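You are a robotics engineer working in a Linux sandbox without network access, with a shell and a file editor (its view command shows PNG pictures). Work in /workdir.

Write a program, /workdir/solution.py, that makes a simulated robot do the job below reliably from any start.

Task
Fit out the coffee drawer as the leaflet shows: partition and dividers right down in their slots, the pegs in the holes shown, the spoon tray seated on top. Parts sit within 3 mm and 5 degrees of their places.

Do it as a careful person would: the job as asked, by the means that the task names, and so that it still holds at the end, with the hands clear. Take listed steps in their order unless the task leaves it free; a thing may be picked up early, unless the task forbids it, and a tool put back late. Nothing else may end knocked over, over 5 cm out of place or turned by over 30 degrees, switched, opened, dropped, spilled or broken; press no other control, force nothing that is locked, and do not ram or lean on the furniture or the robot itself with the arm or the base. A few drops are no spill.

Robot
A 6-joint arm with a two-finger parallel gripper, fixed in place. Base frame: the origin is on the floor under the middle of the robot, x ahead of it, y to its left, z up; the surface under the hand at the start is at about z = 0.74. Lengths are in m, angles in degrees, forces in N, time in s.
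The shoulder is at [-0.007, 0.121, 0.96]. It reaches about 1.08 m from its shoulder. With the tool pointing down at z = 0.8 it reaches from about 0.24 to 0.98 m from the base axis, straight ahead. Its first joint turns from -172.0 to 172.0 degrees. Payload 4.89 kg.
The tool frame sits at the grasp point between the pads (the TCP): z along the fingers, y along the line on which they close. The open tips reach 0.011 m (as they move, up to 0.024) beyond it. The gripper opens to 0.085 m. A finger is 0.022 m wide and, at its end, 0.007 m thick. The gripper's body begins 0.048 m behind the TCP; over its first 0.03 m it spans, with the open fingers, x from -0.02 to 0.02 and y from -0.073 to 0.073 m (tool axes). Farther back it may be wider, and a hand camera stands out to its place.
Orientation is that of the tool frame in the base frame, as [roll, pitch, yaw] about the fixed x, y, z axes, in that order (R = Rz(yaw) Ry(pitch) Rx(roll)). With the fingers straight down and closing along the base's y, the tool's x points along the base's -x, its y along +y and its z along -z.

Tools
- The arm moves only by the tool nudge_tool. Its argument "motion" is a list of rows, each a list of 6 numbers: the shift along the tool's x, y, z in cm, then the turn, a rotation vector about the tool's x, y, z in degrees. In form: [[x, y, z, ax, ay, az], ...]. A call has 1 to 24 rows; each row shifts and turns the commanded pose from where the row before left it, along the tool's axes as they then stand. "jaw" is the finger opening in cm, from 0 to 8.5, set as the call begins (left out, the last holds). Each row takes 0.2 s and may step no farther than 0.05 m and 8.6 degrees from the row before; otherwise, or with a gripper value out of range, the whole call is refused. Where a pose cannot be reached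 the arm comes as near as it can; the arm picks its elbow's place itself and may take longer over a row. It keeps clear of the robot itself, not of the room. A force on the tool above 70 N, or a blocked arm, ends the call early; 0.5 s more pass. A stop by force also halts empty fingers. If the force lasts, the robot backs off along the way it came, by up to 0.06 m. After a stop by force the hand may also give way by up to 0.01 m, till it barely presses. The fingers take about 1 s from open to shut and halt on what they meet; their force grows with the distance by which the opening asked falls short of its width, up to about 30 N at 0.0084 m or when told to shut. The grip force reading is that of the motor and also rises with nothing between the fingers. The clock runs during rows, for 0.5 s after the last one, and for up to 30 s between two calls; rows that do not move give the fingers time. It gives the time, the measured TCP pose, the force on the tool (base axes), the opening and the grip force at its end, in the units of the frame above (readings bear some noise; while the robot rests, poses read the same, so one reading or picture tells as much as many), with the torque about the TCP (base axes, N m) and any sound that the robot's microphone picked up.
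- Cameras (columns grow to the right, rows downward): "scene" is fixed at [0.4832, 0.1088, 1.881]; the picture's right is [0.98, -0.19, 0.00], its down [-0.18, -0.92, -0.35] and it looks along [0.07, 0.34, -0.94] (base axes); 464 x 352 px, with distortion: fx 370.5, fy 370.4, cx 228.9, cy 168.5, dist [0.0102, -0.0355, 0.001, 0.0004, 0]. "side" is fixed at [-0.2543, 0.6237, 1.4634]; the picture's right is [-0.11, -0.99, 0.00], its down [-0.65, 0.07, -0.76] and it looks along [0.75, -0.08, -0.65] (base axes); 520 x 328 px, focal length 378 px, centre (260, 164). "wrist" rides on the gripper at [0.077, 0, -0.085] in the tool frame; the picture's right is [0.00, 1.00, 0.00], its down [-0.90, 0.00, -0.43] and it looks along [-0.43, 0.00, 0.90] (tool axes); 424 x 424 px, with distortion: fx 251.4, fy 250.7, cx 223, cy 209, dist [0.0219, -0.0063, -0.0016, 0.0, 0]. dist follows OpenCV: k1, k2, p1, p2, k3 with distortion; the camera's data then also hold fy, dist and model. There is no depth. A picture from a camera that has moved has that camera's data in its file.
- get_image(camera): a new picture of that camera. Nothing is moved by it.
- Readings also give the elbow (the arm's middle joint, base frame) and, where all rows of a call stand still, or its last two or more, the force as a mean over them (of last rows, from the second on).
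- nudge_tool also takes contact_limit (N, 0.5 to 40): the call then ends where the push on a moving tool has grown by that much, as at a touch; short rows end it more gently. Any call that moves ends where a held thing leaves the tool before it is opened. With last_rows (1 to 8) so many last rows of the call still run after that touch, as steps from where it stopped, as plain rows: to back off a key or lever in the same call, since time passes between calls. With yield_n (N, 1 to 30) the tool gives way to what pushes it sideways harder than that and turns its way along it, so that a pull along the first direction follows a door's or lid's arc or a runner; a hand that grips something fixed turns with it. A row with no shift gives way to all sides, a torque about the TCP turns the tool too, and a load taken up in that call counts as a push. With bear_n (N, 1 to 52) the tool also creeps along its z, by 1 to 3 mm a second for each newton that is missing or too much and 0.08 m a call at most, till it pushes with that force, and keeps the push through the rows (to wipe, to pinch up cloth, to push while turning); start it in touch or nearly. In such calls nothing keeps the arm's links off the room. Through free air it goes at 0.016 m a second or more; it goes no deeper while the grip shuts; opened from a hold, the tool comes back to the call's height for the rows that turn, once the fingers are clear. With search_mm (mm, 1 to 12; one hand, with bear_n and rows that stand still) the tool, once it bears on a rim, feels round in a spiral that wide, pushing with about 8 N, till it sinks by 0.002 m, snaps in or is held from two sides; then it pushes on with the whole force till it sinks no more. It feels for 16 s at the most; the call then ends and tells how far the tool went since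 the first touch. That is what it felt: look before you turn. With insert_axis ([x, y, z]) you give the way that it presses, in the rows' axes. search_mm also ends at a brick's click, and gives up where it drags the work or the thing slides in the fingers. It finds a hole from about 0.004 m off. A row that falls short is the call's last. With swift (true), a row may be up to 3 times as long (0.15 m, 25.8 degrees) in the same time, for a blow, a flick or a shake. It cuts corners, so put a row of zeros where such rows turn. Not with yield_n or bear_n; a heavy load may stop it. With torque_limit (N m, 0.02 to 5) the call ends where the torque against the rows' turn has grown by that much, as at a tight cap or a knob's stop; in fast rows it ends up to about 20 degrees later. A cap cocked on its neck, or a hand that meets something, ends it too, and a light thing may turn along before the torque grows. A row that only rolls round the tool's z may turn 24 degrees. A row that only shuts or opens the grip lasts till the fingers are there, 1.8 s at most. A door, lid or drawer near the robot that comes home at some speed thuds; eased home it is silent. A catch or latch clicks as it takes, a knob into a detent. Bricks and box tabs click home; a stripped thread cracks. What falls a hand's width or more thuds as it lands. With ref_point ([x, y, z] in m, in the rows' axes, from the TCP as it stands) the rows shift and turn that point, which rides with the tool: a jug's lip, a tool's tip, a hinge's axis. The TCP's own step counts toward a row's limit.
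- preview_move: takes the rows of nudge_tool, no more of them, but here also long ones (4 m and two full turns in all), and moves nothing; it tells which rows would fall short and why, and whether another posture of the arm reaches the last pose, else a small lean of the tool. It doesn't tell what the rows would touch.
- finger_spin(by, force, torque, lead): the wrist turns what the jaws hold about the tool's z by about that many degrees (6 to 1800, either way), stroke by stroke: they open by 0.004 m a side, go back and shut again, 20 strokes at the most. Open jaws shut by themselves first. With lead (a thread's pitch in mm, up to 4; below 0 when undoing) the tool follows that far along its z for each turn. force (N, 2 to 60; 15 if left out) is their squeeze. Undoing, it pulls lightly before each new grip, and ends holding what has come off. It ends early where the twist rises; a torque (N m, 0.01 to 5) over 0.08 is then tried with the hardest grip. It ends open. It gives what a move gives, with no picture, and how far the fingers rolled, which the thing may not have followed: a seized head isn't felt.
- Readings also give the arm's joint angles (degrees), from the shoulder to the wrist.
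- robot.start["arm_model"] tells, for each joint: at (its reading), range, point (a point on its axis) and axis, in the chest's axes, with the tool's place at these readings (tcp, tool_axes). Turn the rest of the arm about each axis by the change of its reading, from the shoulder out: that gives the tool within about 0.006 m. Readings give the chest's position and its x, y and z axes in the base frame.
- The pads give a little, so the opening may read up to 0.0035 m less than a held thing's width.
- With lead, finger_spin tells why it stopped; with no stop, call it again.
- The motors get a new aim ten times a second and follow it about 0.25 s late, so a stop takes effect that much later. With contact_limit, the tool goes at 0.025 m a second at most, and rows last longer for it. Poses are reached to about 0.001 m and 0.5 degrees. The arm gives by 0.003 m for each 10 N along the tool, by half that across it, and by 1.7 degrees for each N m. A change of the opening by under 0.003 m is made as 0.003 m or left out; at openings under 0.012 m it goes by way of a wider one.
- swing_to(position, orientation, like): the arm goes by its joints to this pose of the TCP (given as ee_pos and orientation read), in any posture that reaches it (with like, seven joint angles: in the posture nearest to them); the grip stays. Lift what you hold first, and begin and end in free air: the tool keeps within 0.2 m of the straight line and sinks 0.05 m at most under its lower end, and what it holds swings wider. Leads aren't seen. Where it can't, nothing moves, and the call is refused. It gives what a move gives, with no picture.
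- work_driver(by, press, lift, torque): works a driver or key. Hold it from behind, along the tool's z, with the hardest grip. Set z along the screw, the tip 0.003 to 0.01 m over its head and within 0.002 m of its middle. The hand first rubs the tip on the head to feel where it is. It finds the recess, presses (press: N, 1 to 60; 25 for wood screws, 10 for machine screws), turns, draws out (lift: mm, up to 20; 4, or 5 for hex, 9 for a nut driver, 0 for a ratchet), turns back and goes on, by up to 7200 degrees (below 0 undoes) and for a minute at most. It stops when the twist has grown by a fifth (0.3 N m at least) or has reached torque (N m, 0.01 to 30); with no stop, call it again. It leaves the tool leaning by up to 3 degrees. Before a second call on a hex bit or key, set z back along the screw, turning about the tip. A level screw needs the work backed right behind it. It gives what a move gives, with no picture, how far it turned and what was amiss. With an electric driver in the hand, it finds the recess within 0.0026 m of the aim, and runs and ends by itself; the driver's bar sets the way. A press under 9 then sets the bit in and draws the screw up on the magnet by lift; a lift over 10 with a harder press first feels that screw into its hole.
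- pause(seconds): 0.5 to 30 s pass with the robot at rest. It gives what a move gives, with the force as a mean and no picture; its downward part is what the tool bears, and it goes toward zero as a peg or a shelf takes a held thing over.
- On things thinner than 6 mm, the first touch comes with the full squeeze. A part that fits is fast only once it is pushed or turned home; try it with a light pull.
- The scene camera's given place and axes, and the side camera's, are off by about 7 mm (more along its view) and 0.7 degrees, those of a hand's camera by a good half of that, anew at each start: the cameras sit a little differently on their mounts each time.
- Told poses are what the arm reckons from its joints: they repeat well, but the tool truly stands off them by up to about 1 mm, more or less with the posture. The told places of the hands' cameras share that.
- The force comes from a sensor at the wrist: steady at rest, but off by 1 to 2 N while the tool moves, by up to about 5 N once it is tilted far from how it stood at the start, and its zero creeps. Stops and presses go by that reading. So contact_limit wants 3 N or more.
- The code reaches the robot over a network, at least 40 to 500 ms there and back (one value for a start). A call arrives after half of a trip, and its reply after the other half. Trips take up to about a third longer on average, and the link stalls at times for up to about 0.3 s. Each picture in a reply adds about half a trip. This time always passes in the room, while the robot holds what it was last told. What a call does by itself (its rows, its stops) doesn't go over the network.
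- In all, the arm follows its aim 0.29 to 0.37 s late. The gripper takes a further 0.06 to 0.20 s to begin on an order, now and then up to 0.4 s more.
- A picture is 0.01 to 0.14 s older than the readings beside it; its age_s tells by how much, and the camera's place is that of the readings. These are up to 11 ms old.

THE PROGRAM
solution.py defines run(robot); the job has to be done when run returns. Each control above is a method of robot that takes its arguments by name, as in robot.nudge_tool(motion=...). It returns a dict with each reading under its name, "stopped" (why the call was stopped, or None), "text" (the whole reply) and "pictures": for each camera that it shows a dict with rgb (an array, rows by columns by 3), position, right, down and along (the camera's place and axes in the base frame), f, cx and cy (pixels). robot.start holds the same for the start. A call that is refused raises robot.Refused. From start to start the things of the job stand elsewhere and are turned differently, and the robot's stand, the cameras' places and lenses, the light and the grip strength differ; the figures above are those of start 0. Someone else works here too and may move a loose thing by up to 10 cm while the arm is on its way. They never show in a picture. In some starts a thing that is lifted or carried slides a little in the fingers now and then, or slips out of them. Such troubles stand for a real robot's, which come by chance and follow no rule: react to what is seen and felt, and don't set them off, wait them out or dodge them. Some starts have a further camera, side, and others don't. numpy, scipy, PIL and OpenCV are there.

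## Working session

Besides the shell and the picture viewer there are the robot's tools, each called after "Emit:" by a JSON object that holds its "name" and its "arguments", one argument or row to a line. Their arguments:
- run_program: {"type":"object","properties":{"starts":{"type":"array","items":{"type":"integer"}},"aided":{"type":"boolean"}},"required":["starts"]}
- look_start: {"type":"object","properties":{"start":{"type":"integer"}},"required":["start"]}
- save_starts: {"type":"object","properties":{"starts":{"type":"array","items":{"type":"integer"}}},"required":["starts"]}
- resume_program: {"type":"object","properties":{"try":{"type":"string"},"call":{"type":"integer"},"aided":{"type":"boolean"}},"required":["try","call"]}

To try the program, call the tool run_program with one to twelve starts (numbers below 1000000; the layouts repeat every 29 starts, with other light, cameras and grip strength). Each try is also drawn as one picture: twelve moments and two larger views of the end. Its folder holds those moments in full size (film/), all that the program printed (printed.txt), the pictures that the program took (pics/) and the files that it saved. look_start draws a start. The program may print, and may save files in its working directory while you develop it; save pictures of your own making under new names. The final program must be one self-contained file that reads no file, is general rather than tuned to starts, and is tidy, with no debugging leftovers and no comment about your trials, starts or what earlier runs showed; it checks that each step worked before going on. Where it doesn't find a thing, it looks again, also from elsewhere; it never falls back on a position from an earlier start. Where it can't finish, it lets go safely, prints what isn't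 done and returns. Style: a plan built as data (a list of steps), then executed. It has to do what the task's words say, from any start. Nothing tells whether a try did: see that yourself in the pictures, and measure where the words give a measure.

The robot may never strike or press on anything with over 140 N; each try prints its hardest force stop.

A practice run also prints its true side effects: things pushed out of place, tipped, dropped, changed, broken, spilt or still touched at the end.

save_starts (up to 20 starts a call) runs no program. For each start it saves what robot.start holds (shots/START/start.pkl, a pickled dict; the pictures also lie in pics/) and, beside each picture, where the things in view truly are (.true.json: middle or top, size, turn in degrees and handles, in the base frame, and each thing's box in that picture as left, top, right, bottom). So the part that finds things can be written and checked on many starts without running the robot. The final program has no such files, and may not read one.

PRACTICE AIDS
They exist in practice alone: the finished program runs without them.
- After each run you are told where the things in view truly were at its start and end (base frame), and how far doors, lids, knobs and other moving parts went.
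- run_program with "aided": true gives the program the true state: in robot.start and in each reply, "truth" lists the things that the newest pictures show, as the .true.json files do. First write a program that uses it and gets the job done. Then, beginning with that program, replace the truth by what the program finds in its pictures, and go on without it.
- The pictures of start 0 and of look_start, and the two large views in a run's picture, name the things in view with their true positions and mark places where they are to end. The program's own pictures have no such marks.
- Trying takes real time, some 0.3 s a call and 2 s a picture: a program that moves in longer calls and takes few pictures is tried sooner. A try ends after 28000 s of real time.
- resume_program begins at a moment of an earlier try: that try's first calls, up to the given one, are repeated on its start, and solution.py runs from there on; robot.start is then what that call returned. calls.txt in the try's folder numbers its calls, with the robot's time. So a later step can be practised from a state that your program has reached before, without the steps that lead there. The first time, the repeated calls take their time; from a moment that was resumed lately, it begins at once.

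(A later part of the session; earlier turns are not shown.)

```bash
cd /workdir; ls; wc -l src/*
```

```text
a1.py
a2.py
a3.py
a4.py
a5.py
a6.py
a7.py
a8.py
body.py
build.py
cam.py
col.py
col2.py
core.py
dd.py
dev.py
devhead.py
e1.py
e10.py
e2.py
e3.py
e4.py
e5.py
e6.py
e7.py
e8.py
e9.py
ed.py
ev.sh
final_v1.py
final_v2.py
found.pkl
geo1.py
geo2.py
geo3.py
geo4.py
ih.py
lg.py
lib0.py
lint.py
mont.py
off.py
p.py
p1.py
p2.py
pics
q.py
runs
shots
sm.py
solution.py
src
src_v1
src_v2
src_v3
src_v4
src_v5
src_v6
src_v7
start0
t1.py
t10.py
t11.py
t12.py
t13.py
t14.py
t2.py
t3.py
t4.py
t5.py
t6.py
t7.py
t8.py
t9.py
tab.py
up.py
v
x0.pkl
x0f.pkl
x1.py
x1f.pkl
x2.py
x3.py
x3f.pkl
x_drift.py
x_drop.py
x_ends.py
x_ins.py
x_move.py
x_plate.py
x_probe.py
x_survey.py
   247 src/10_model.py
   179 src/20_arm.py
   229 src/30_view.py
   245 src/40_find.py
   240 src/45_stray.py
   130 src/50_cell.py
   199 src/55_grasp.py
   295 src/60_survey.py
   281 src/65_hand.py
   203 src/70_job.py
  2248 total
```

```bash
cd /workdir; cat src/10_model.py src/20_arm.py
```

```text
"""Fits out the coffee drawer as its leaflet shows.

Lengths are in metres, angles in degrees, poses are 4x4 matrices.  The drawer's frame has its
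origin under the middle of the hole grid, x to the drawer's right and y to its back.
"""
import heapq
from collections import namedtuple
from contextlib import suppress
from dataclasses import dataclass
from functools import cache, cached_property, partial
from itertools import product

import cv2
import numpy as np
from numpy.linalg import inv, norm
from scipy.ndimage import map_coordinates
from scipy.optimize import least_squares
from scipy.spatial.transform import Rotation


# ------------------------------------------------------------------------------------ geometry

UP = np.array([0.0, 0.0, 1.0])


def shift(x=0.0, y=0.0, z=0.0):
    pose = np.eye(4)
    pose[:3, 3] = x, y, z
    return pose


def turn(x=0.0, y=0.0, z=0.0):
    pose = np.eye(4)
    pose[:3, :3] = cv2.Rodrigues(np.radians([x, y, z], dtype=float))[0]
    return pose


def level_pose(x, y, z, yaw):
    return shift(x, y, z) @ turn(z=yaw)


def hand_pose(position, heading, tilt=0.0):
    """The tool pointing down, its camera looking along heading, leaning that way by tilt."""
    return shift(*position) @ turn(z=heading) @ turn(y=180 - tilt)


def nudged(pose, change):
    return pose @ shift(*change[:3]) @ turn(*change[3:6])


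def moved(pose, points):
    return np.asarray(points, float) @ pose[:3, :3].T + pose[:3, 3]


def yaw_of(pose):
    return np.degrees(np.arctan2(pose[1, 0], pose[0, 0]))


def turn_of(pose):
    return Rotation.from_matrix(pose[:3, :3]).as_rotvec(degrees=True)


def wrapped(angle):
    return (angle + 180) % 360 - 180


def apart(a, b):
    """Distance and angle between two poses."""
    step = inv(a) @ b
    return norm(step[:3, 3]), norm(turn_of(step))


def lattice(xs, ys, zs):
    return np.array(list(product(*map(np.atleast_1d, (xs, ys, zs)))), float)


def ring(radius, z, count=24):
    angles = np.arange(count) * 2 * np.pi / count
    return np.c_[radius * np.cos(angles), radius * np.sin(angles), np.full(count, z)]


def between(start, goal, step=0.01, swing=3.0, eased=False):
    """Poses on the straight way from start (left out) to goal."""
    distance, angle = apart(start, goal)
    count = int(np.ceil(max(distance / step, angle / swing, 1) * (1.5 if eased else 1)))
    share = np.arange(1, count + 1) / count
    if eased:
        share = share * share * (3 - 2 * share)
    rotation = turn_of(inv(start) @ goal)
    poses = np.tile(np.eye(4), (count, 1, 1))
    turns = Rotation.from_rotvec(np.outer(share, rotation), degrees=True).as_matrix()
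    poses[:, :3, :3] = start[:3, :3] @ turns
    poses[:, :3, 3] = start[:3, 3] + np.outer(share, goal[:3, 3] - start[:3, 3])
    return poses


class Box(namedtuple("Box", "pose half")):
    SIGNS = lattice((-1, 1), (-1, 1), (-1, 1))

    @staticmethod
    def spanning(xs, ys, zs):
        limits = np.array([xs, ys, zs], float)
        return Box(shift(*limits.mean(1)), abs(limits[:, 1] - limits[:, 0]) / 2)

    def at(self, pose):
        return Box(pose @ self.pose, self.half)

    @property
    def corners(self):
        return moved(self.pose, self.SIGNS * self.half)

    def distance(self, points):
        beyond = abs(moved(inv(self.pose), points)) - self.half
        return norm(np.maximum(beyond, 0), axis=-1) + np.minimum(beyond.max(-1), 0)

    def entry(self, eye, points):
        """At what share of its way to each point a ray from eye meets the box."""
        back = inv(self.pose)
        eye = moved(back, eye)
        rays = moved(back, points) - eye + 1e-12
        a, b = (-self.half - eye) / rays, (self.half - eye) / rays
        enter, leave = np.minimum(a, b).max(-1), np.maximum(a, b).min(-1)
        return np.where((enter < leave) & (enter > 0), enter, np.inf)


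def placed(boxes, pose):
    return [box.at(pose) for box in boxes]


# ------------------------------------------------------------------------------------- the kit

TABLE_Z, FLOOR_Z, BOARD_Z, RIM_Z, PANEL_Z = 0.740, 0.752, 0.7645, 0.826, 0.846
RACK_Z, RACK_PITCH, RAIL_WIDTH, RAIL_OPENING = 0.746, 0.036, 0.022, 0.040
HOLE_PITCH, HOLE_RADIUS = 0.032, 0.0049
HOLES = lattice((np.arange(4) - 1.5) * HOLE_PITCH, (np.arange(6) - 2.5) * HOLE_PITCH, BOARD_Z)
PEG_RADIUS, PEG_BODY, PIN_RADIUS, PIN_LENGTH = 0.011, 0.058, 0.0048, 0.011
TRAY_FEET = 0.008

WALL_BOXES = [Box.spanning(*limits) for limits in (
    ((-0.2845, -0.2727), (-0.117, 0.117), (TABLE_Z, RIM_Z)),
    ((0.0875, 0.0995), (-0.117, 0.117), (TABLE_Z, RIM_Z)),
    ((-0.2845, 0.0995), (0.105, 0.117), (TABLE_Z, RIM_Z)),
    ((-0.2845, 0.0995), (-0.117, -0.105), (TABLE_Z, RIM_Z)),
    ((-0.2765, 0.0915), (-0.117, -0.109), (TABLE_Z, 0.837)),
    ((-0.2975, 0.1125), (-0.137, -0.117), (TABLE_Z, PANEL_Z)),
    ((-0.160, -0.025), (-0.172, -0.137), (0.785, 0.836)))]
FLOOR_BOX = Box.spanning((-0.2845, 0.0995), (-0.117, 0.117), (TABLE_Z, FLOOR_Z))
BOARD_BOX = Box.spanning((-0.086, 0.0875), (-0.105, 0.105), (TABLE_Z, BOARD_Z))
DRAWER_BOXES = WALL_BOXES + [FLOOR_BOX, BOARD_BOX]
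RACK_BASE = Box.spanning((-0.080, 0.080), (-0.105, 0.105), (TABLE_Z, RACK_Z))
RACK_RAILS = [Box.spanning((side * 0.058, side * 0.080), (-0.105, 0.105), (TABLE_Z, 0.760)) for side in (-1, 1)]
SHEET, SHEET_SIZE = shift(z=0.8204) @ turn(x=60), (0.420, 0.297)
LEAFLET_BOXES = [Box.spanning((-0.213, 0.213), (0, 0.300), (-0.15, 0.003)).at(SHEET),
                 Box.spanning((-0.215, 0.215), (-0.016, 0.230), (TABLE_Z, 0.823))]

# The table round the drawer: the part of it where plates may lie, and all of it.
PLATE_GROUND = Box.spanning((-0.68, 0.47), (-0.41, 0.28), (TABLE_Z, 0.76))
LOOSE_GROUND = Box.spanning((-0.66, 0.55), (-0.45, 0.38), (TABLE_Z, 0.80))


@dataclass(frozen=True)
class Kind:
    """A sort of part.  Its frame lies in the middle of its main body, z up as it is fitted."""
    name: str
    size: tuple
    colour: str
    notches: tuple = ()
    notched_side: int = 0

    @property
    def half(self):
        return np.array(self.size) / 2

    @property
    def box(self):
        return Box(np.eye(4), self.half)

    @property
    def turns(self):
        """The turns that leave the part as it is."""
        return np.array([turn(z=angle) for angle in range(0, 360, 15 if self is PEG else 180)])


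PARTITION = Kind("partition", (0.216, 0.009, 0.070), "red")
LONG = Kind("long divider", (0.216, 0.006, 0.050), "pale", (-0.052, 0.0, 0.052), 1)
CROSS = Kind("cross divider", (0.1775, 0.006, 0.050), "brown", (-0.029, 0.029), -1)
PEG = Kind("peg", (2 * PEG_RADIUS, 2 * PEG_RADIUS, PEG_BODY), "red")
TRAY = Kind("spoon tray", (0.200, 0.056, 0.020), "red")
BLOCK = Kind("peg block", (0.210, 0.040, 0.020), "brown")
RACK_ORDER = (PARTITION, LONG, LONG, CROSS, CROSS, CROSS)

PEG_OUTLINE = np.vstack([ring(PEG_RADIUS, -PEG_BODY / 2), ring(PEG_RADIUS, PEG_BODY / 2 - 0.002),
                         ring(PEG_RADIUS - 0.002, PEG_BODY / 2)])
PIN_BOX = Box.spanning((-PIN_RADIUS, PIN_RADIUS), (-PIN_RADIUS, PIN_RADIUS),
                       (-PEG_BODY / 2 - PIN_LENGTH, -PEG_BODY / 2))
FEET_BOXES = [Box.spanning((end * 0.056, end * 0.096), (-0.025, 0.025), (-0.010 - TRAY_FEET, -0.010))
              for end in (-1, 1)]

# How pegs and the tray are laid out.
PEG_LYING = shift(z=TABLE_Z + PEG_RADIUS) @ turn(y=90)
PEG_ON_PIN = shift(z=TABLE_Z + PIN_LENGTH + PEG_BODY / 2)
PEG_IN_BLOCK = shift(z=TABLE_Z + BLOCK.size[2] + PEG_BODY / 2)
TRAY_ON_FEET = shift(z=TABLE_Z + TRAY_FEET + TRAY.half[2])


@dataclass(eq=False)
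class Part:
    """A part is astray when it does not stand as such parts are laid out."""
    kind: Kind
    pose: np.ndarray
    astray: bool = False

    @property
    def boxes(self):
        return placed([self.kind.box] + {PEG: [PIN_BOX], TRAY: FEET_BOXES}.get(self.kind, []), self.pose)

    @property
    def outline(self):
        return PEG_OUTLINE if self.kind is PEG else self.kind.box.corners


# ------------------------------------------------------------------------------------ the plan

Step = namedtuple("Step", "label kind place")

LANE_X, LANE_HALF = -0.1857, 0.029
PLAN = [
    Step("partition", PARTITION, level_pose(-0.0924, 0, FLOOR_Z + 0.035, 90)),
    Step("right long divider", LONG, level_pose(LANE_X + LANE_HALF, 0, FLOOR_Z + 0.025, 90)),
    Step("left long divider", LONG, level_pose(LANE_X - LANE_HALF, 0, FLOOR_Z + 0.025, 90)),
    Step("middle cross divider", CROSS, level_pose(LANE_X, 0, FLOOR_Z + 0.025, 0)),
    Step("back cross divider", CROSS, level_pose(LANE_X, 0.052, FLOOR_Z + 0.025, 0)),
    Step("front cross divider", CROSS, level_pose(LANE_X, -0.052, FLOOR_Z + 0.025, 0)),
    Step("back left peg", PEG, shift(-0.048, 0.048, BOARD_Z + PEG_BODY / 2)),
    Step("back right peg", PEG, shift(0.048, 0.048, BOARD_Z + PEG_BODY / 2)),
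    Step("front left peg", PEG, shift(-0.048, -0.048, BOARD_Z + PEG_BODY / 2)),
    Step("front right peg", PEG, shift(0.048, -0.048, BOARD_Z + PEG_BODY / 2)),
    Step("spoon tray", TRAY, level_pose(LANE_X, 0, FLOOR_Z + 0.060, 90)),
]


class Trouble(Exception):
    """A move or a look did not turn out as it should."""


class GiveUp(Exception):
    """The job cannot be finished."""


# ----------------------------------------------------------------------------------- the robot

OPEN = 0.085


def tip_reach(gap):
    """How far the finger tips stand beyond the TCP at this opening."""
    return np.sqrt(0.0575 ** 2 - (gap / 2 - 0.0056) ** 2) - 0.033


@cache
def hand_spheres(gap):
    """The gripper and its camera as rows of x, y, z, radius in the tool frame."""
    tip, side = tip_reach(gap), gap / 2
    swing = np.arccos((side - 0.0056) / 0.0575) - 1.0
    crank = (0.0306 + 0.0318 * np.cos(swing), -0.0835 + 0.0318 * np.sin(swing))
    knuckle, hinge = (side + 0.0255, tip - 0.051), (side + 0.0075, tip - 0.0445)
    links = (((side + 0.0037, tip - 0.0035), (side + 0.0037, tip - 0.035), 0.0038, (-0.0076, 0, 0.0076)),
             ((side + 0.007, tip - 0.038), knuckle, 0.007, (-0.007, 0.007)),
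             (knuckle, crank, 0.008, (0,)), (crank, (0.0306, -0.0835), 0.010, (0,)),
             (hinge, (0.0132, -0.0775), 0.008, (-0.012, 0.012)))
    finger = np.array([(x, y, z, radius) for start, end, radius, xs in links for x in xs
                       for y, z in np.linspace(start, end, int(norm(np.subtract(end, start)) / radius / 1.4) + 2)]
                      + [(0, 0.018, -0.083, 0.022), (0, 0.012, -0.100, 0.031)])
    body = [(0, 0, -0.122, 0.040), (0, 0, -0.148, 0.042), (0, 0, -0.180, 0.046),
            (0.050, 0, -0.110, 0.020), (0.083, 0, -0.098, 0.026)]
    return np.vstack([finger, finger * (1, -1, 1, 1), body])


def hand_boxes(gap):
    """What of the hand its own camera sees, in the tool frame."""
    tip, side = tip_reach(gap), gap / 2
    boxes = [Box.spanning((-0.030, 0.024), (-0.04, 0.04), (-0.075, -0.060))]
    for sign in (-1, 1):
        boxes += [Box.spanning(xs, sign * np.array(ys), zs) for xs, ys, zs in (
            ((-0.0115, 0.0115), (side, side + 0.009), (tip - 0.038, tip)),
            ((-0.015, 0.015), (side, side + 0.034), (tip - 0.060, tip - 0.030)),
            ((-0.020, 0.020), (side * 0.6, 0.075), (-0.075, tip - 0.042)))]
    return boxes


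def part_spheres(kind):
    """A held part as spheres in its own frame."""
    if kind is PEG:
        pin = [(0, 0, -PEG_BODY / 2 - PIN_LENGTH + PIN_RADIUS, PIN_RADIUS)]
        return np.array([(0, 0, z, PEG_RADIUS) for z in (-0.019, 0, 0.019)] + pin)
    radius = 0.003
    spans = [np.linspace(-h, h, int(np.ceil(h / 0.012)) + 1) for h in kind.half - radius]
    return np.c_[lattice(*spans), np.full(np.prod([len(s) for s in spans]), radius)]


class Kinematics:
    """Closed-form posture of the arm (elbow up) from the robot's own description of its joints."""

    def __init__(self, start):
        model = start["arm_model"]
        points = np.array(model["point"]) + start["chest position"]
        axes, tcp = np.array(model["axis"]), np.array(model["tcp"]) + start["chest position"]
        side = axes[1] / norm(axes[1])

        def in_plane(a, b):
            return norm(np.cross(points[a] - points[b], side))

        self.base = points[0]
        self.upper, self.fore = in_plane(1, 3), in_plane(3, 4)
        wrist = points[5] + axes[5] * ((points[6] - points[5]) @ axes[5])
        self.link = norm(np.cross(wrist - points[4], side))
        self.offset, self.tool = (wrist - self.base) @ side, norm(tcp - wrist)

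    def bearing(self, position):
        return np.degrees(np.arctan2(position[1] - self.base[1], position[0] - self.base[0]))

    def solve(self, poses):
        """For each pose: the reach to spare (below 0 if there is none) and spheres round the arm."""
        x_axis, z_axis = poses[:, :3, 0], poses[:, :3, 2]
        wrist = poses[:, :3, 3] - self.tool * z_axis - self.base
        radius = np.maximum(np.hypot(wrist[:, 0], wrist[:, 1]), self.offset + 1e-6)
        pan = np.arctan2(wrist[:, 1], wrist[:, 0]) - np.arcsin(self.offset / radius)
        ahead = np.c_[np.cos(pan), np.sin(pan), 0 * pan]
        side = np.cross(UP, ahead)
        link = np.cross(z_axis, side)
        bend = norm(link, axis=1)
        link /= bend[:, None] + 1e-9
        roll = np.degrees(np.arctan2((np.cross(link, z_axis) * x_axis).sum(1), -(link * x_axis).sum(1)))
        knuckle = wrist - self.link * link
        out, rise = (knuckle * ahead).sum(1), knuckle[:, 2]
        span = np.hypot(out, rise)
        spare = np.minimum(self.upper + self.fore - 0.004 - span, out - 0.235)
        spare[(abs(roll) > 168) | (bend < 0.35) | ((link * ahead).sum(1) < -0.1)] = -1
        cosine = (span ** 2 + self.upper ** 2 - self.fore ** 2) / (2 * span * self.upper)
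        lift = np.arctan2(rise, out) + np.arccos(np.clip(cosine, -1, 1))
        elbow = self.upper * (np.cos(lift)[:, None] * ahead + np.outer(np.sin(lift), UP))
        forearm_end = knuckle - self.offset * side
        centres = [wrist, wrist - 0.03 * z_axis, wrist - 0.05 * link, knuckle, knuckle - 0.03 * link,
                   knuckle - 0.06 * side, forearm_end, forearm_end - 0.02 * side]
        centres += [forearm_end + share * (elbow - forearm_end) for share in (0.2, 0.4, 0.6)]
        return spare, np.stack(centres, 1) + self.base, np.array([0.052] * 8 + [0.045] * 3)

    def clearance(self, poses, spheres, boxes, margin=0.05):
        """Least gap of hand and arm to the boxes and the table at each pose; -1 out of reach."""
        poses = np.asarray(poses).reshape(-1, 4, 4)
        spare, arm, arm_radii = self.solve(poses)
        result = np.full(len(poses), -1.0)
        good = spare > 0
        hand = spheres[:, :3] @ poses[good, :3, :3].transpose(0, 2, 1) + poses[good, None, :3, 3]
        centres, radii = np.concatenate([hand, arm[good]], 1), np.r_[spheres[:, 3], arm_radii]
        bottoms = centres[..., 2] - radii
        gaps = np.minimum(bottoms - TABLE_Z + 0.003, margin)
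        for box in boxes:
            near = bottoms < box.corners[:, 2].max() + margin
            gaps[near] = np.minimum(gaps[near], box.distance(centres[near]) - radii[near.nonzero()[1]])
        result[good] = gaps.min(1)
        return result


class Arm:
    """Moves the tool to poses in the base frame; keeps the pose last asked for and the latest readings."""

    def __init__(self, robot):
        self.robot, self.reading = robot, robot.start
        self.aim = self.pose

    @property
    def pose(self):
        pose = shift(*self.reading["ee_pos"])
        pose[:3, :3] = Rotation.from_euler("xyz", self.reading["orientation"], degrees=True).as_matrix()
        return pose

    @property
    def gap(self):
        return self.reading["finger_gap"]

    @property
    def load(self):
        """Force and torque on the tool."""
        return np.r_[self.reading.get("mean force", self.reading["wrist_force"]), self.reading["moment"]]

    def follow(self, poses, **options):
        """Goes through the poses, one to a row; tells whether it got to the last."""
        for first in range(0, len(poses), 24):
            chain = [self.aim, *poses[first:first + 24]]
            steps = [inv(a) @ b for a, b in zip(chain, chain[1:])]
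            rows = [[float(value) for value in (*step[:3, 3] * 100, *turn_of(step))] for step in steps]
            try:
                self.reading = self.robot.nudge_tool(motion=rows, **options)
            except self.robot.Refused as refusal:
                raise Trouble(str(refusal)) from refusal
            stopped, self.aim = self.reading["stopped"], chain[-1]
            if stopped and "row's line" in stopped:
                line = np.concatenate([between(a, b, 0.0001) for a, b in zip(chain, chain[1:])])
                self.aim = line[norm(line[:, :3, 3] - self.pose[:3, 3], axis=1).argmin()]
            elif stopped:
                self.aim = self.pose
            if stopped:
                return False
        return True

    def glide(self, *goals):
        chain = [self.aim, *goals]
        poses = [pose for a, b in zip(chain, goals) for pose in between(a, b, 0.04, 8.0, eased=True)]
        return self.follow(poses + poses[-1:])

    def retrim(self):
        """In free air: takes up the creep between the pose asked for and the pose reached."""
        step = inv(self.aim) @ self.pose
        creep, noise = np.r_[step[:3, 3], turn_of(step)], np.repeat((0.0005, 0.2), 3)
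        self.aim = nudged(self.aim, creep - np.clip(0.6 * creep, -noise, noise))

    def feel(self, goal, limit, step=0.004):
        """Goes slowly towards goal; tells whether it got there without meeting anything."""
        return self.follow([*between(self.aim, goal, step, 1.0), goal, goal, goal], contact_limit=limit)

    def rest(self, rows=3, **options):
        return self.follow([self.aim] * rows, **options)

    def set_gap(self, gap):
        self.rest(1, jaw=round(float(gap) * 100, 2))
```

```bash
cd /workdir; cat src/50_cell.py src/55_grasp.py
```

```text
# ------------------------------------------------------------------------- moving and looking

CAMERA = np.array([0.077, 0.0, -0.085])
WORK_LAYER = Box.spanning((-2, 2), (-2, 2), (TABLE_Z, 0.812))


class Cell:
    """The arm, its hand camera and what is known to stand round it."""

    def __init__(self, robot):
        self.robot, self.arm, self.kinematics = robot, Arm(robot), Kinematics(robot.start)
        first = View(robot.start["pictures"]["wrist"])
        self.tool_from_camera = inv(first.told) @ self.arm.pose
        self.correction, self.tint = np.eye(4), None
        self.fixtures = {"unseen": [Box.spanning((-2, 2), (-2, 2), (TABLE_Z, 0.85))]}
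        self.parts, self.held, self.shunned = [], None, []

    def boxes(self, *ignored):
        fixed = [box for name, boxes in self.fixtures.items() if name not in ignored for box in boxes]
        return fixed + [box for part in self.parts if part not in ignored for box in part.boxes]

    def spheres(self, gap=None):
        """The hand with what it holds, or the bare hand at a given opening."""
        spheres = hand_spheres(round(self.arm.gap if gap is None else gap, 3))
        if self.held and gap is None:
            own = part_spheres(self.held.kind)
            spheres = np.vstack([spheres, np.c_[moved(self.held.pose, own[:, :3]), own[:, 3]]])
        return spheres

    def clearance(self, poses, gap=None, ignored=(), margin=0.05):
        return self.kinematics.clearance(poses, self.spheres(gap), self.boxes(*ignored), margin)

    def bearing(self, position):
        return self.kinematics.bearing(position)

    def hub(self, bearing):
        """A pose in free air between the robot and the work."""
        x, y = moved(turn(z=bearing), (0.48, 0, 0))[:2] + self.kinematics.base[:2]
        return hand_pose((x, y, 1.03), bearing)

    def route(self, goal, margin):
        """Waypoints of the shortest free way to goal, or None.  Long stretches are flown above the work."""
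        nodes = [self.arm.aim, goal, self.hub((self.bearing(self.arm.aim[:3, 3]) + self.bearing(goal[:3, 3])) / 2)]
        for end in nodes[:2]:
            inward = shift(*moved(turn(z=self.bearing(end[:3, 3])), (-0.04, 0, 0)))
            nodes += [shift(z=rise) @ end for rise in (0.04, 0.08, 0.13, 0.2)]
            nodes += [inward @ shift(z=rise) @ end for rise in (0.05, 0.11)]
            nodes += [shift(z=0.04) @ end @ shift(z=-0.08), self.hub(self.bearing(end[:3, 3]))]
        room, spheres, boxes = self.clearance(nodes), self.spheres(), self.boxes()
        lengths = np.array([[np.dot(apart(a, b), (1, 0.002)) + 0.05 for b in nodes] for a in nodes])
        lengths[:, room < -0.5] = np.inf

        def free(a, b):
            poses = between(nodes[a], nodes[b], 0.008, 2.5)
            needed = [max(room[end], -0.01) - 0.001 + 0.05 * norm(poses[:, :2, 3] - nodes[end][:2, 3], axis=1)
                      for end in (0, 1)]
            long = norm(nodes[a][:2, 3] - nodes[b][:2, 3]) > 0.09 or apart(nodes[a], nodes[b])[1] > 30
            gaps = self.kinematics.clearance(poses, spheres, boxes + [WORK_LAYER] * int(long))
            return (gaps >= np.minimum(np.minimum(*needed), margin)).all()

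        queue, reached = [(0.0, [0])], set()
        while queue:
            length, path = heapq.heappop(queue)
            if path[-1] in reached or (len(path) > 1 and not free(*path[-2:])):
                continue
            if path[-1] == 1:
                return [nodes[k] for k in path[1:]]
            reached.add(path[-1])
            for k in np.flatnonzero(np.isfinite(lengths[path[-1]])):
                heapq.heappush(queue, (length + lengths[path[-1], k], path + [int(k)]))
        return None

    def glide(self, *goals):
        if not self.arm.glide(*goals):
            raise Trouble(self.arm.reading["stopped"])

    def go(self, goal):
        waypoints = self.route(goal, 0.025) or self.route(goal, 0.003)
        if waypoints is None:
            self.shunned.append(goal)
            raise Trouble("there is no free way")
        self.glide(*waypoints)
        self.arm.retrim()

    def feel(self, goal, limit, step=0.004):
        """Tells whether the tool got to goal without a touch."""
        arrived = self.arm.feel(goal, limit, step)
        if not arrived and "as was asked" not in self.arm.reading["stopped"]:
            raise Trouble(self.arm.reading["stopped"])
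        return arrived

    def touch(self, goal, limit):
        """Goes towards goal until the tool has twice been stopped at the same place; tells whether it was."""
        for _ in range(5):
            before = self.arm.pose
            if self.feel(goal, limit):
                return False
            if apart(before, self.arm.pose)[0] < 0.002:
                break
        return True

    def look(self):
        view = View(self.robot.get_image(camera="wrist")["pictures"]["wrist"], self.tint, self.correction)
        view.tool = view.told @ self.tool_from_camera
        for box in hand_boxes(self.arm.gap):
            view.free[view.cover(box.at(view.tool).corners, 2)] = 0
        return view

    @staticmethod
    def viewpoint(target, heading, tilt, distance):
        """The tool pose that shows target from this distance, in the open part of the picture."""
        pose = hand_pose((0, 0, 0), heading, tilt)
        return shift(*target - moved(pose, CAMERA + distance * np.array([-0.23, 0, 0.973]))) @ pose

    def look_from(self, poses):
        """Takes a picture from the first of these poses that can be reached; None if there is none."""
        poses = np.array(poses)
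        for pose in poses[self.clearance(poses) > 0.015]:
            if self.route(pose, 0.003):
                self.go(pose)
                return self.look()
        return None

    def look_at(self, target, heading, tilt, distance):
        """Looks at a point from as near the wished viewpoint as there is room for."""
        changes = lattice(np.arange(-90, 91, 15), (-10, 0, 10, 20, 30, 40), (0, 0.03, 0.06, 0.1))
        changes = changes[np.argsort(norm(changes / (30, 10, 0.04), axis=1), kind="stable")]
        return self.look_from([self.viewpoint(target, *change + (heading, tilt, distance)) for change in changes])


# ------------------------------------------------------------------------------ choosing grips

LIFT, WAIT, LEAST_GAP, LEAN = 0.03, 0.05, 0.002, 11

Grip = namedtuple("Grip", "tool width opening cost")
Transfer = namedtuple("Transfer", "part grip turn place score")


def corner_drop(tilt):
    """How far the lower corner of a leaning finger tip lies below the tip's middle."""
    return 0.011 * abs(np.sin(np.radians(tilt)))


def grip_at(tip, tilt, width, play, cost):
    """A grip in a part's frame, with the middle of the finger tips at this point."""
    return Grip(hand_pose(tip, 0, tilt) @ shift(z=-tip_reach(width)), width, min(width + play, OPEN), cost)


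def peg_grips():
    """Grips across a peg, from its head, its side or its pin's end."""
    width, top = 2 * PEG_RADIUS, PEG_BODY / 2
    for tilt, depth, play in product((0, 20, 25, *range(30, 181, 10)), (0.029, 0.020, 0.042), (0.022, 0.009)):
        deep, shallow = 0.013 * np.sin(np.radians(tilt)), 0.009 - corner_drop(90 - tilt)
        cost = tilt / 10 + abs(depth - 0.029) * 100 + 2 * (play < 0.02)
        for sign in (1, -1)[:1 + (tilt % 180 > 0)]:
            yield grip_at((sign * deep, 0, top - depth), sign * tilt, width, play, cost)
            if 40 <= tilt <= 140:
                yield grip_at((sign * shallow, 0, top - depth), sign * tilt, width, play, cost + 0.5)


def spare_peg_grips():
    """Shallow grips across a peg, and grips from head to pin."""
    for tilt, along, past, sign in product(range(50, 131, 10), (0, -0.018, 0.018), (0.0055, 0.003), (1, -1)):
        tip = (sign * (past - corner_drop(90 - tilt)), 0, along)
        yield grip_at(tip, sign * tilt, 2 * PEG_RADIUS, 0.009, 15 + 100 * abs(along) - 500 * past)
    for aside, past in product((0, -0.004, 0.004, -0.008, 0.008), (0.0085, 0.006, 0.003)):
        grip = grip_at((aside, 0, -past), 0, PEG_BODY + PIN_LENGTH, 0.012, 18 + 200 * abs(aside) - 400 * past)
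        yield grip._replace(tool=shift(z=-PIN_LENGTH / 2) @ turn(x=90) @ grip.tool)


@cache
def fitting_grips(kind):
    """The ways to hold a part so that it can be fitted."""
    (length, _, top), width = kind.half, kind.size[1]
    if kind is PEG:
        return list(peg_grips())
    if kind in RACK_ORDER:
        return [grip_at((0.088 - length, 0, top - depth), 0, width, 0.014, -100 * depth) for depth in (0.026, 0.020)]
    return [grip_at((along, 0, top - 0.016 + corner_drop(tilt)), tilt, width, 0.016,
                    abs(tilt) / 10 + abs(along + 0.016) * 50)
            for tilt, along in product((0, 15, -15, 25, -25, 35, -35), (-0.016, -0.045, -0.075, 0.04, 0.075))]


@cache
def all_grips(kind):
    """The ways to hold a part at all.  A flat one is taken from any side, across its faces or its edges."""
    if kind is PEG:
        return fitting_grips(kind) + list(spare_peg_grips())
    grips, boxes = [], Part(kind, np.eye(4)).boxes
    tilts, shares = range(-90, 91, 10), np.linspace(-1, 1, 9)
    for roll in (0, 90, 180, 270):
        length, width, height = abs(turn(x=roll)[:3, :3] @ kind.size).round(5)
        depths = (0.024, 0.014) if height > 0.03 else height + np.array([0.007, -0.001, -0.0025])
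        for tilt, share, (rank, depth), play in product(tilts, shares, enumerate(depths), (0.022, 0.010)):
            if depth < 0.01 and abs(share) > 1 - rank / 4:
                continue
            tip = (share * (length / 2 - 0.018), 0, height / 2 - depth + corner_drop(tilt))
            cost = abs(tilt) / 30 + abs(share) * (2 if depth > 0.01 else 8) + 2 * rank + 2 * (play < 0.02)
            grip = grip_at(tip, tilt, width, play, cost)
            grip = grip._replace(tool=turn(x=roll) @ grip.tool)
            spheres = hand_spheres(width)
            if all((box.distance(moved(grip.tool, spheres[:, :3])) > spheres[:, 3] - 0.0005).all() for box in boxes):
                grips.append(grip)
    return grips


def approach(tools):
    """Where the hand waits before it closes in on a part: back along its fingers and a little higher."""
    poses, across, along = np.array(tools), tools[..., :3, 1], tools[..., :3, 2]
    poses[..., :3, 3] += 0.012 * (UP - across * across[..., 2:]) - 0.035 * along
    return poses


def hand_merits(cell, part, poses, grips):
    """For each pose of a part and each grip of one width and opening, how well the hand can come and go."""
    tools = (poses[:, None] @ np.array([grip.tool for grip in grips])).reshape(-1, 4, 4)
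    gaps = np.where((tools[:, 2, 2] < -0.2) & (abs(tools[:, 2, 1]) < (0.4 if part.kind is PEG else 0.8)), 0.01, 0)
    for other, hands in product(cell.shunned, (tools, approach(tools), shift(z=WAIT) @ tools)):
        gaps[norm((hands - other)[:, :3] * (0.04, 0.04, 0.04, 1), axis=(1, 2)) < 0.02] = 0
    _, width, opening, _ = grips[0]
    for gap, hands in ((opening, tools), (width, tools), (opening, approach(tools)), (width, shift(z=LIFT) @ tools)):
        good = gaps > LEAST_GAP
        gaps[good] = np.minimum(gaps[good], cell.clearance(hands[good], gap, [part], 0.01))
    headings = np.degrees(np.arctan2(-tools[:, 1, 0], -tools[:, 0, 0])) - cell.bearing(tools[:, :3, 3].T)
    flatness = np.maximum(tools[:, 2, 2] + 0.6, 0)
    merits = 400 * gaps - 6 * abs(tools[:, 2, 1]) - 10 * flatness - abs(wrapped(headings)) / 300
    return np.where(gaps > LEAST_GAP, merits, -np.inf).reshape(len(poses), -1)


def grouped(grips):
    groups = {}
    for grip in grips:
        groups.setdefault((grip.width, grip.opening), []).append(grip)
    return groups.values()


def plan_transfer(cell, part, places, grips=fitting_grips, start=None):
    """The best way to take a part, from where it is or from start, and set it down at one of these poses, or None."""
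    transfers = []
    for group in grouped(grips(part.kind)):
        picks = hand_merits(cell, part, (part.pose if start is None else start) @ part.kind.turns, group)
        usable = np.isfinite(picks.max(0))
        if usable.any() and len(places):
            group, picks = [grip for grip, good in zip(group, usable) if good], picks[:, usable]
            puts = hand_merits(cell, part, places, group)
            scores = picks.max(0) + puts.max(0) - [grip.cost for grip in group]
            k = scores.argmax()
            spin, place = part.kind.turns[picks[:, k].argmax()], places[puts[:, k].argmax()]
            transfers.append(Transfer(part, group[k], spin, place, scores[k]))
    return max((each for each in transfers if np.isfinite(each.score)), key=lambda each: each.score, default=None)


def well_on_table(drawer, point):
    return (abs(moved(inv(drawer @ PLATE_GROUND.pose), point)) < PLATE_GROUND.half - 0.09)[:2].all()


def drag_offsets(cell, part, drawer):
    """The ways in which a part can be drawn aside, first those that leave it easiest to take."""
    points = moved(part.pose, part_spheres(part.kind)[:, :3])
    walls = [wall for wall in cell.boxes(part) if wall.corners[:, 2].max() > points[:, 2].min()]

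    def gaps(offset):
        return np.min([wall.distance(points + offset) for wall in walls], axis=0)

    def slides(offset):
        least = min(gaps(0).min(), 0.003) - 0.003
        safe = norm(offset) < 0.05 or well_on_table(drawer, part.pose[:3, 3] + offset)
        return safe and all(gaps(way).min() > least - 0.05 * norm(way) for way in np.linspace(0, offset, 12))

    def worth(offset):
        poses = shift(*offset) @ part.pose @ part.kind.turns
        ease = max((hand_merits(cell, part, poses, group) - [grip.cost for grip in group]).max()
                   for group in grouped(all_grips(part.kind)))
        room = np.log(np.clip(gaps(offset), 0.001, 0.03)).mean()
        return 3 * room + max(ease - 30 * norm(offset), 30 * norm(offset) - 25)

    offsets = np.vstack([ring(length, 0, 12) for length in (0.02, 0.04, 0.07, 0.11, 0.16)]) @ drawer[:3, :3].T
    return sorted(filter(slides, offsets), key=worth, reverse=True) or offsets[:12]


def plan_drag(cell, part, drawer):
    """Where the shut fingers can press on a part and which way to draw it, or None."""
    box = part.kind.box.at(part.pose)
    spots = moved(part.pose, lattice(*(np.outer(box.half, (0, -0.4, 0.4, -0.8, 0.8)) * (box.half[:, None] > 0.02))))
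    tops = [spot + 0.2 * UP * (1 - box.entry(spot + 0.2 * UP, spot)) for spot in np.unique(spots, axis=0)]
    tops.sort(key=lambda top: norm((top - part.pose[:3, 3])[:2]))
    asides = [0 * UP, *ring(0.005, 0, 4) @ drawer[:3, :3].T]
    tools = np.array([hand_pose(top + aside + corner_drop(tilt) * UP, yaw_of(drawer) + heading, tilt)
                      for tilt, top, aside, heading in product((0, 20, 40), tops, asides, range(0, 360, 30))])
    tools = tools @ shift(z=-tip_reach(0))
    tools = tools[cell.clearance(tools, 0, [part], 0.005) > LEAST_GAP]
    for other in cell.shunned:
        tools = tools[norm((tools - other)[:, :3, 3], axis=1) > 0.01]
    for offset in drag_offsets(cell, part, drawer):
        gaps = np.min([cell.clearance(shift(*way) @ tools, 0, [part], 0.005)
                       for way in (0.03 * UP, *np.linspace(offset / 5, offset, 5))], axis=0)
        if gaps.max(initial=0) > LEAST_GAP:
            return tools[(gaps > LEAST_GAP).argmax()], offset
    return None


def plan_slide(cell, rack, goal, plates):
    """Where, in the rack's frame, a rail can be gripped to slide the rack and its plates to goal, or None."""
    spots = product((0, 20, -20), np.array((0, -1, 1, -2, 2)) * RACK_PITCH, RACK_RAILS, (90, -90))
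    holds = np.array([hand_pose((rail.pose[0, 3], along, RACK_Z + 0.003 + corner_drop(tilt)), heading, tilt)
                      for tilt, along, rail, heading in spots]) @ shift(z=-tip_reach(RAIL_WIDTH))
    gaps = [cell.clearance(tools, RAIL_OPENING, (), 0.005) for tools in (rack @ holds, approach(rack @ holds))]
    gaps += [cell.clearance(tools, RAIL_OPENING, ["rack", "rails", *plates], 0.005)
             for tools in (*between(rack, goal, 0.02, 10)[:, None] @ holds, approach(goal @ holds))]
    gaps = np.min(gaps, axis=0)
    return holds[gaps.round(3).argmax()] if gaps.max() > LEAST_GAP else None


def stances_on_table(kind):
    """How a part can rest on the table; from the first of these ways it can be fitted."""
    if kind is PEG:
        return [PEG_LYING, shift(z=TABLE_Z + PEG_BODY / 2) @ turn(x=180)]
    parts = [Part(kind, turn(x=roll)) for roll in (0, 90, 180, 270)]
    return [shift(z=TABLE_Z - min(box.corners[:, 2].min() for box in part.boxes)) @ part.pose for part in parts]


def stances_on_panel(kind):
    """How a flat part can stand on its end, leaning on the drawer's front, in the drawer's frame."""
    foot = -0.139 - (PANEL_Z - TABLE_Z) * np.tan(np.radians(LEAN))
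    upright = shift(y=-kind.half.min(), z=kind.half[0]) @ turn(z=90 * (kind is TRAY))
    return [shift(x, foot, TABLE_Z) @ turn(x=-LEAN) @ upright @ turn(z=spin) @ turn(y=end)
            for x, spin, end in product((-0.25, -0.22, 0.04, 0.07), (0, 180), (90, -90)) if kind is not PEG]
```

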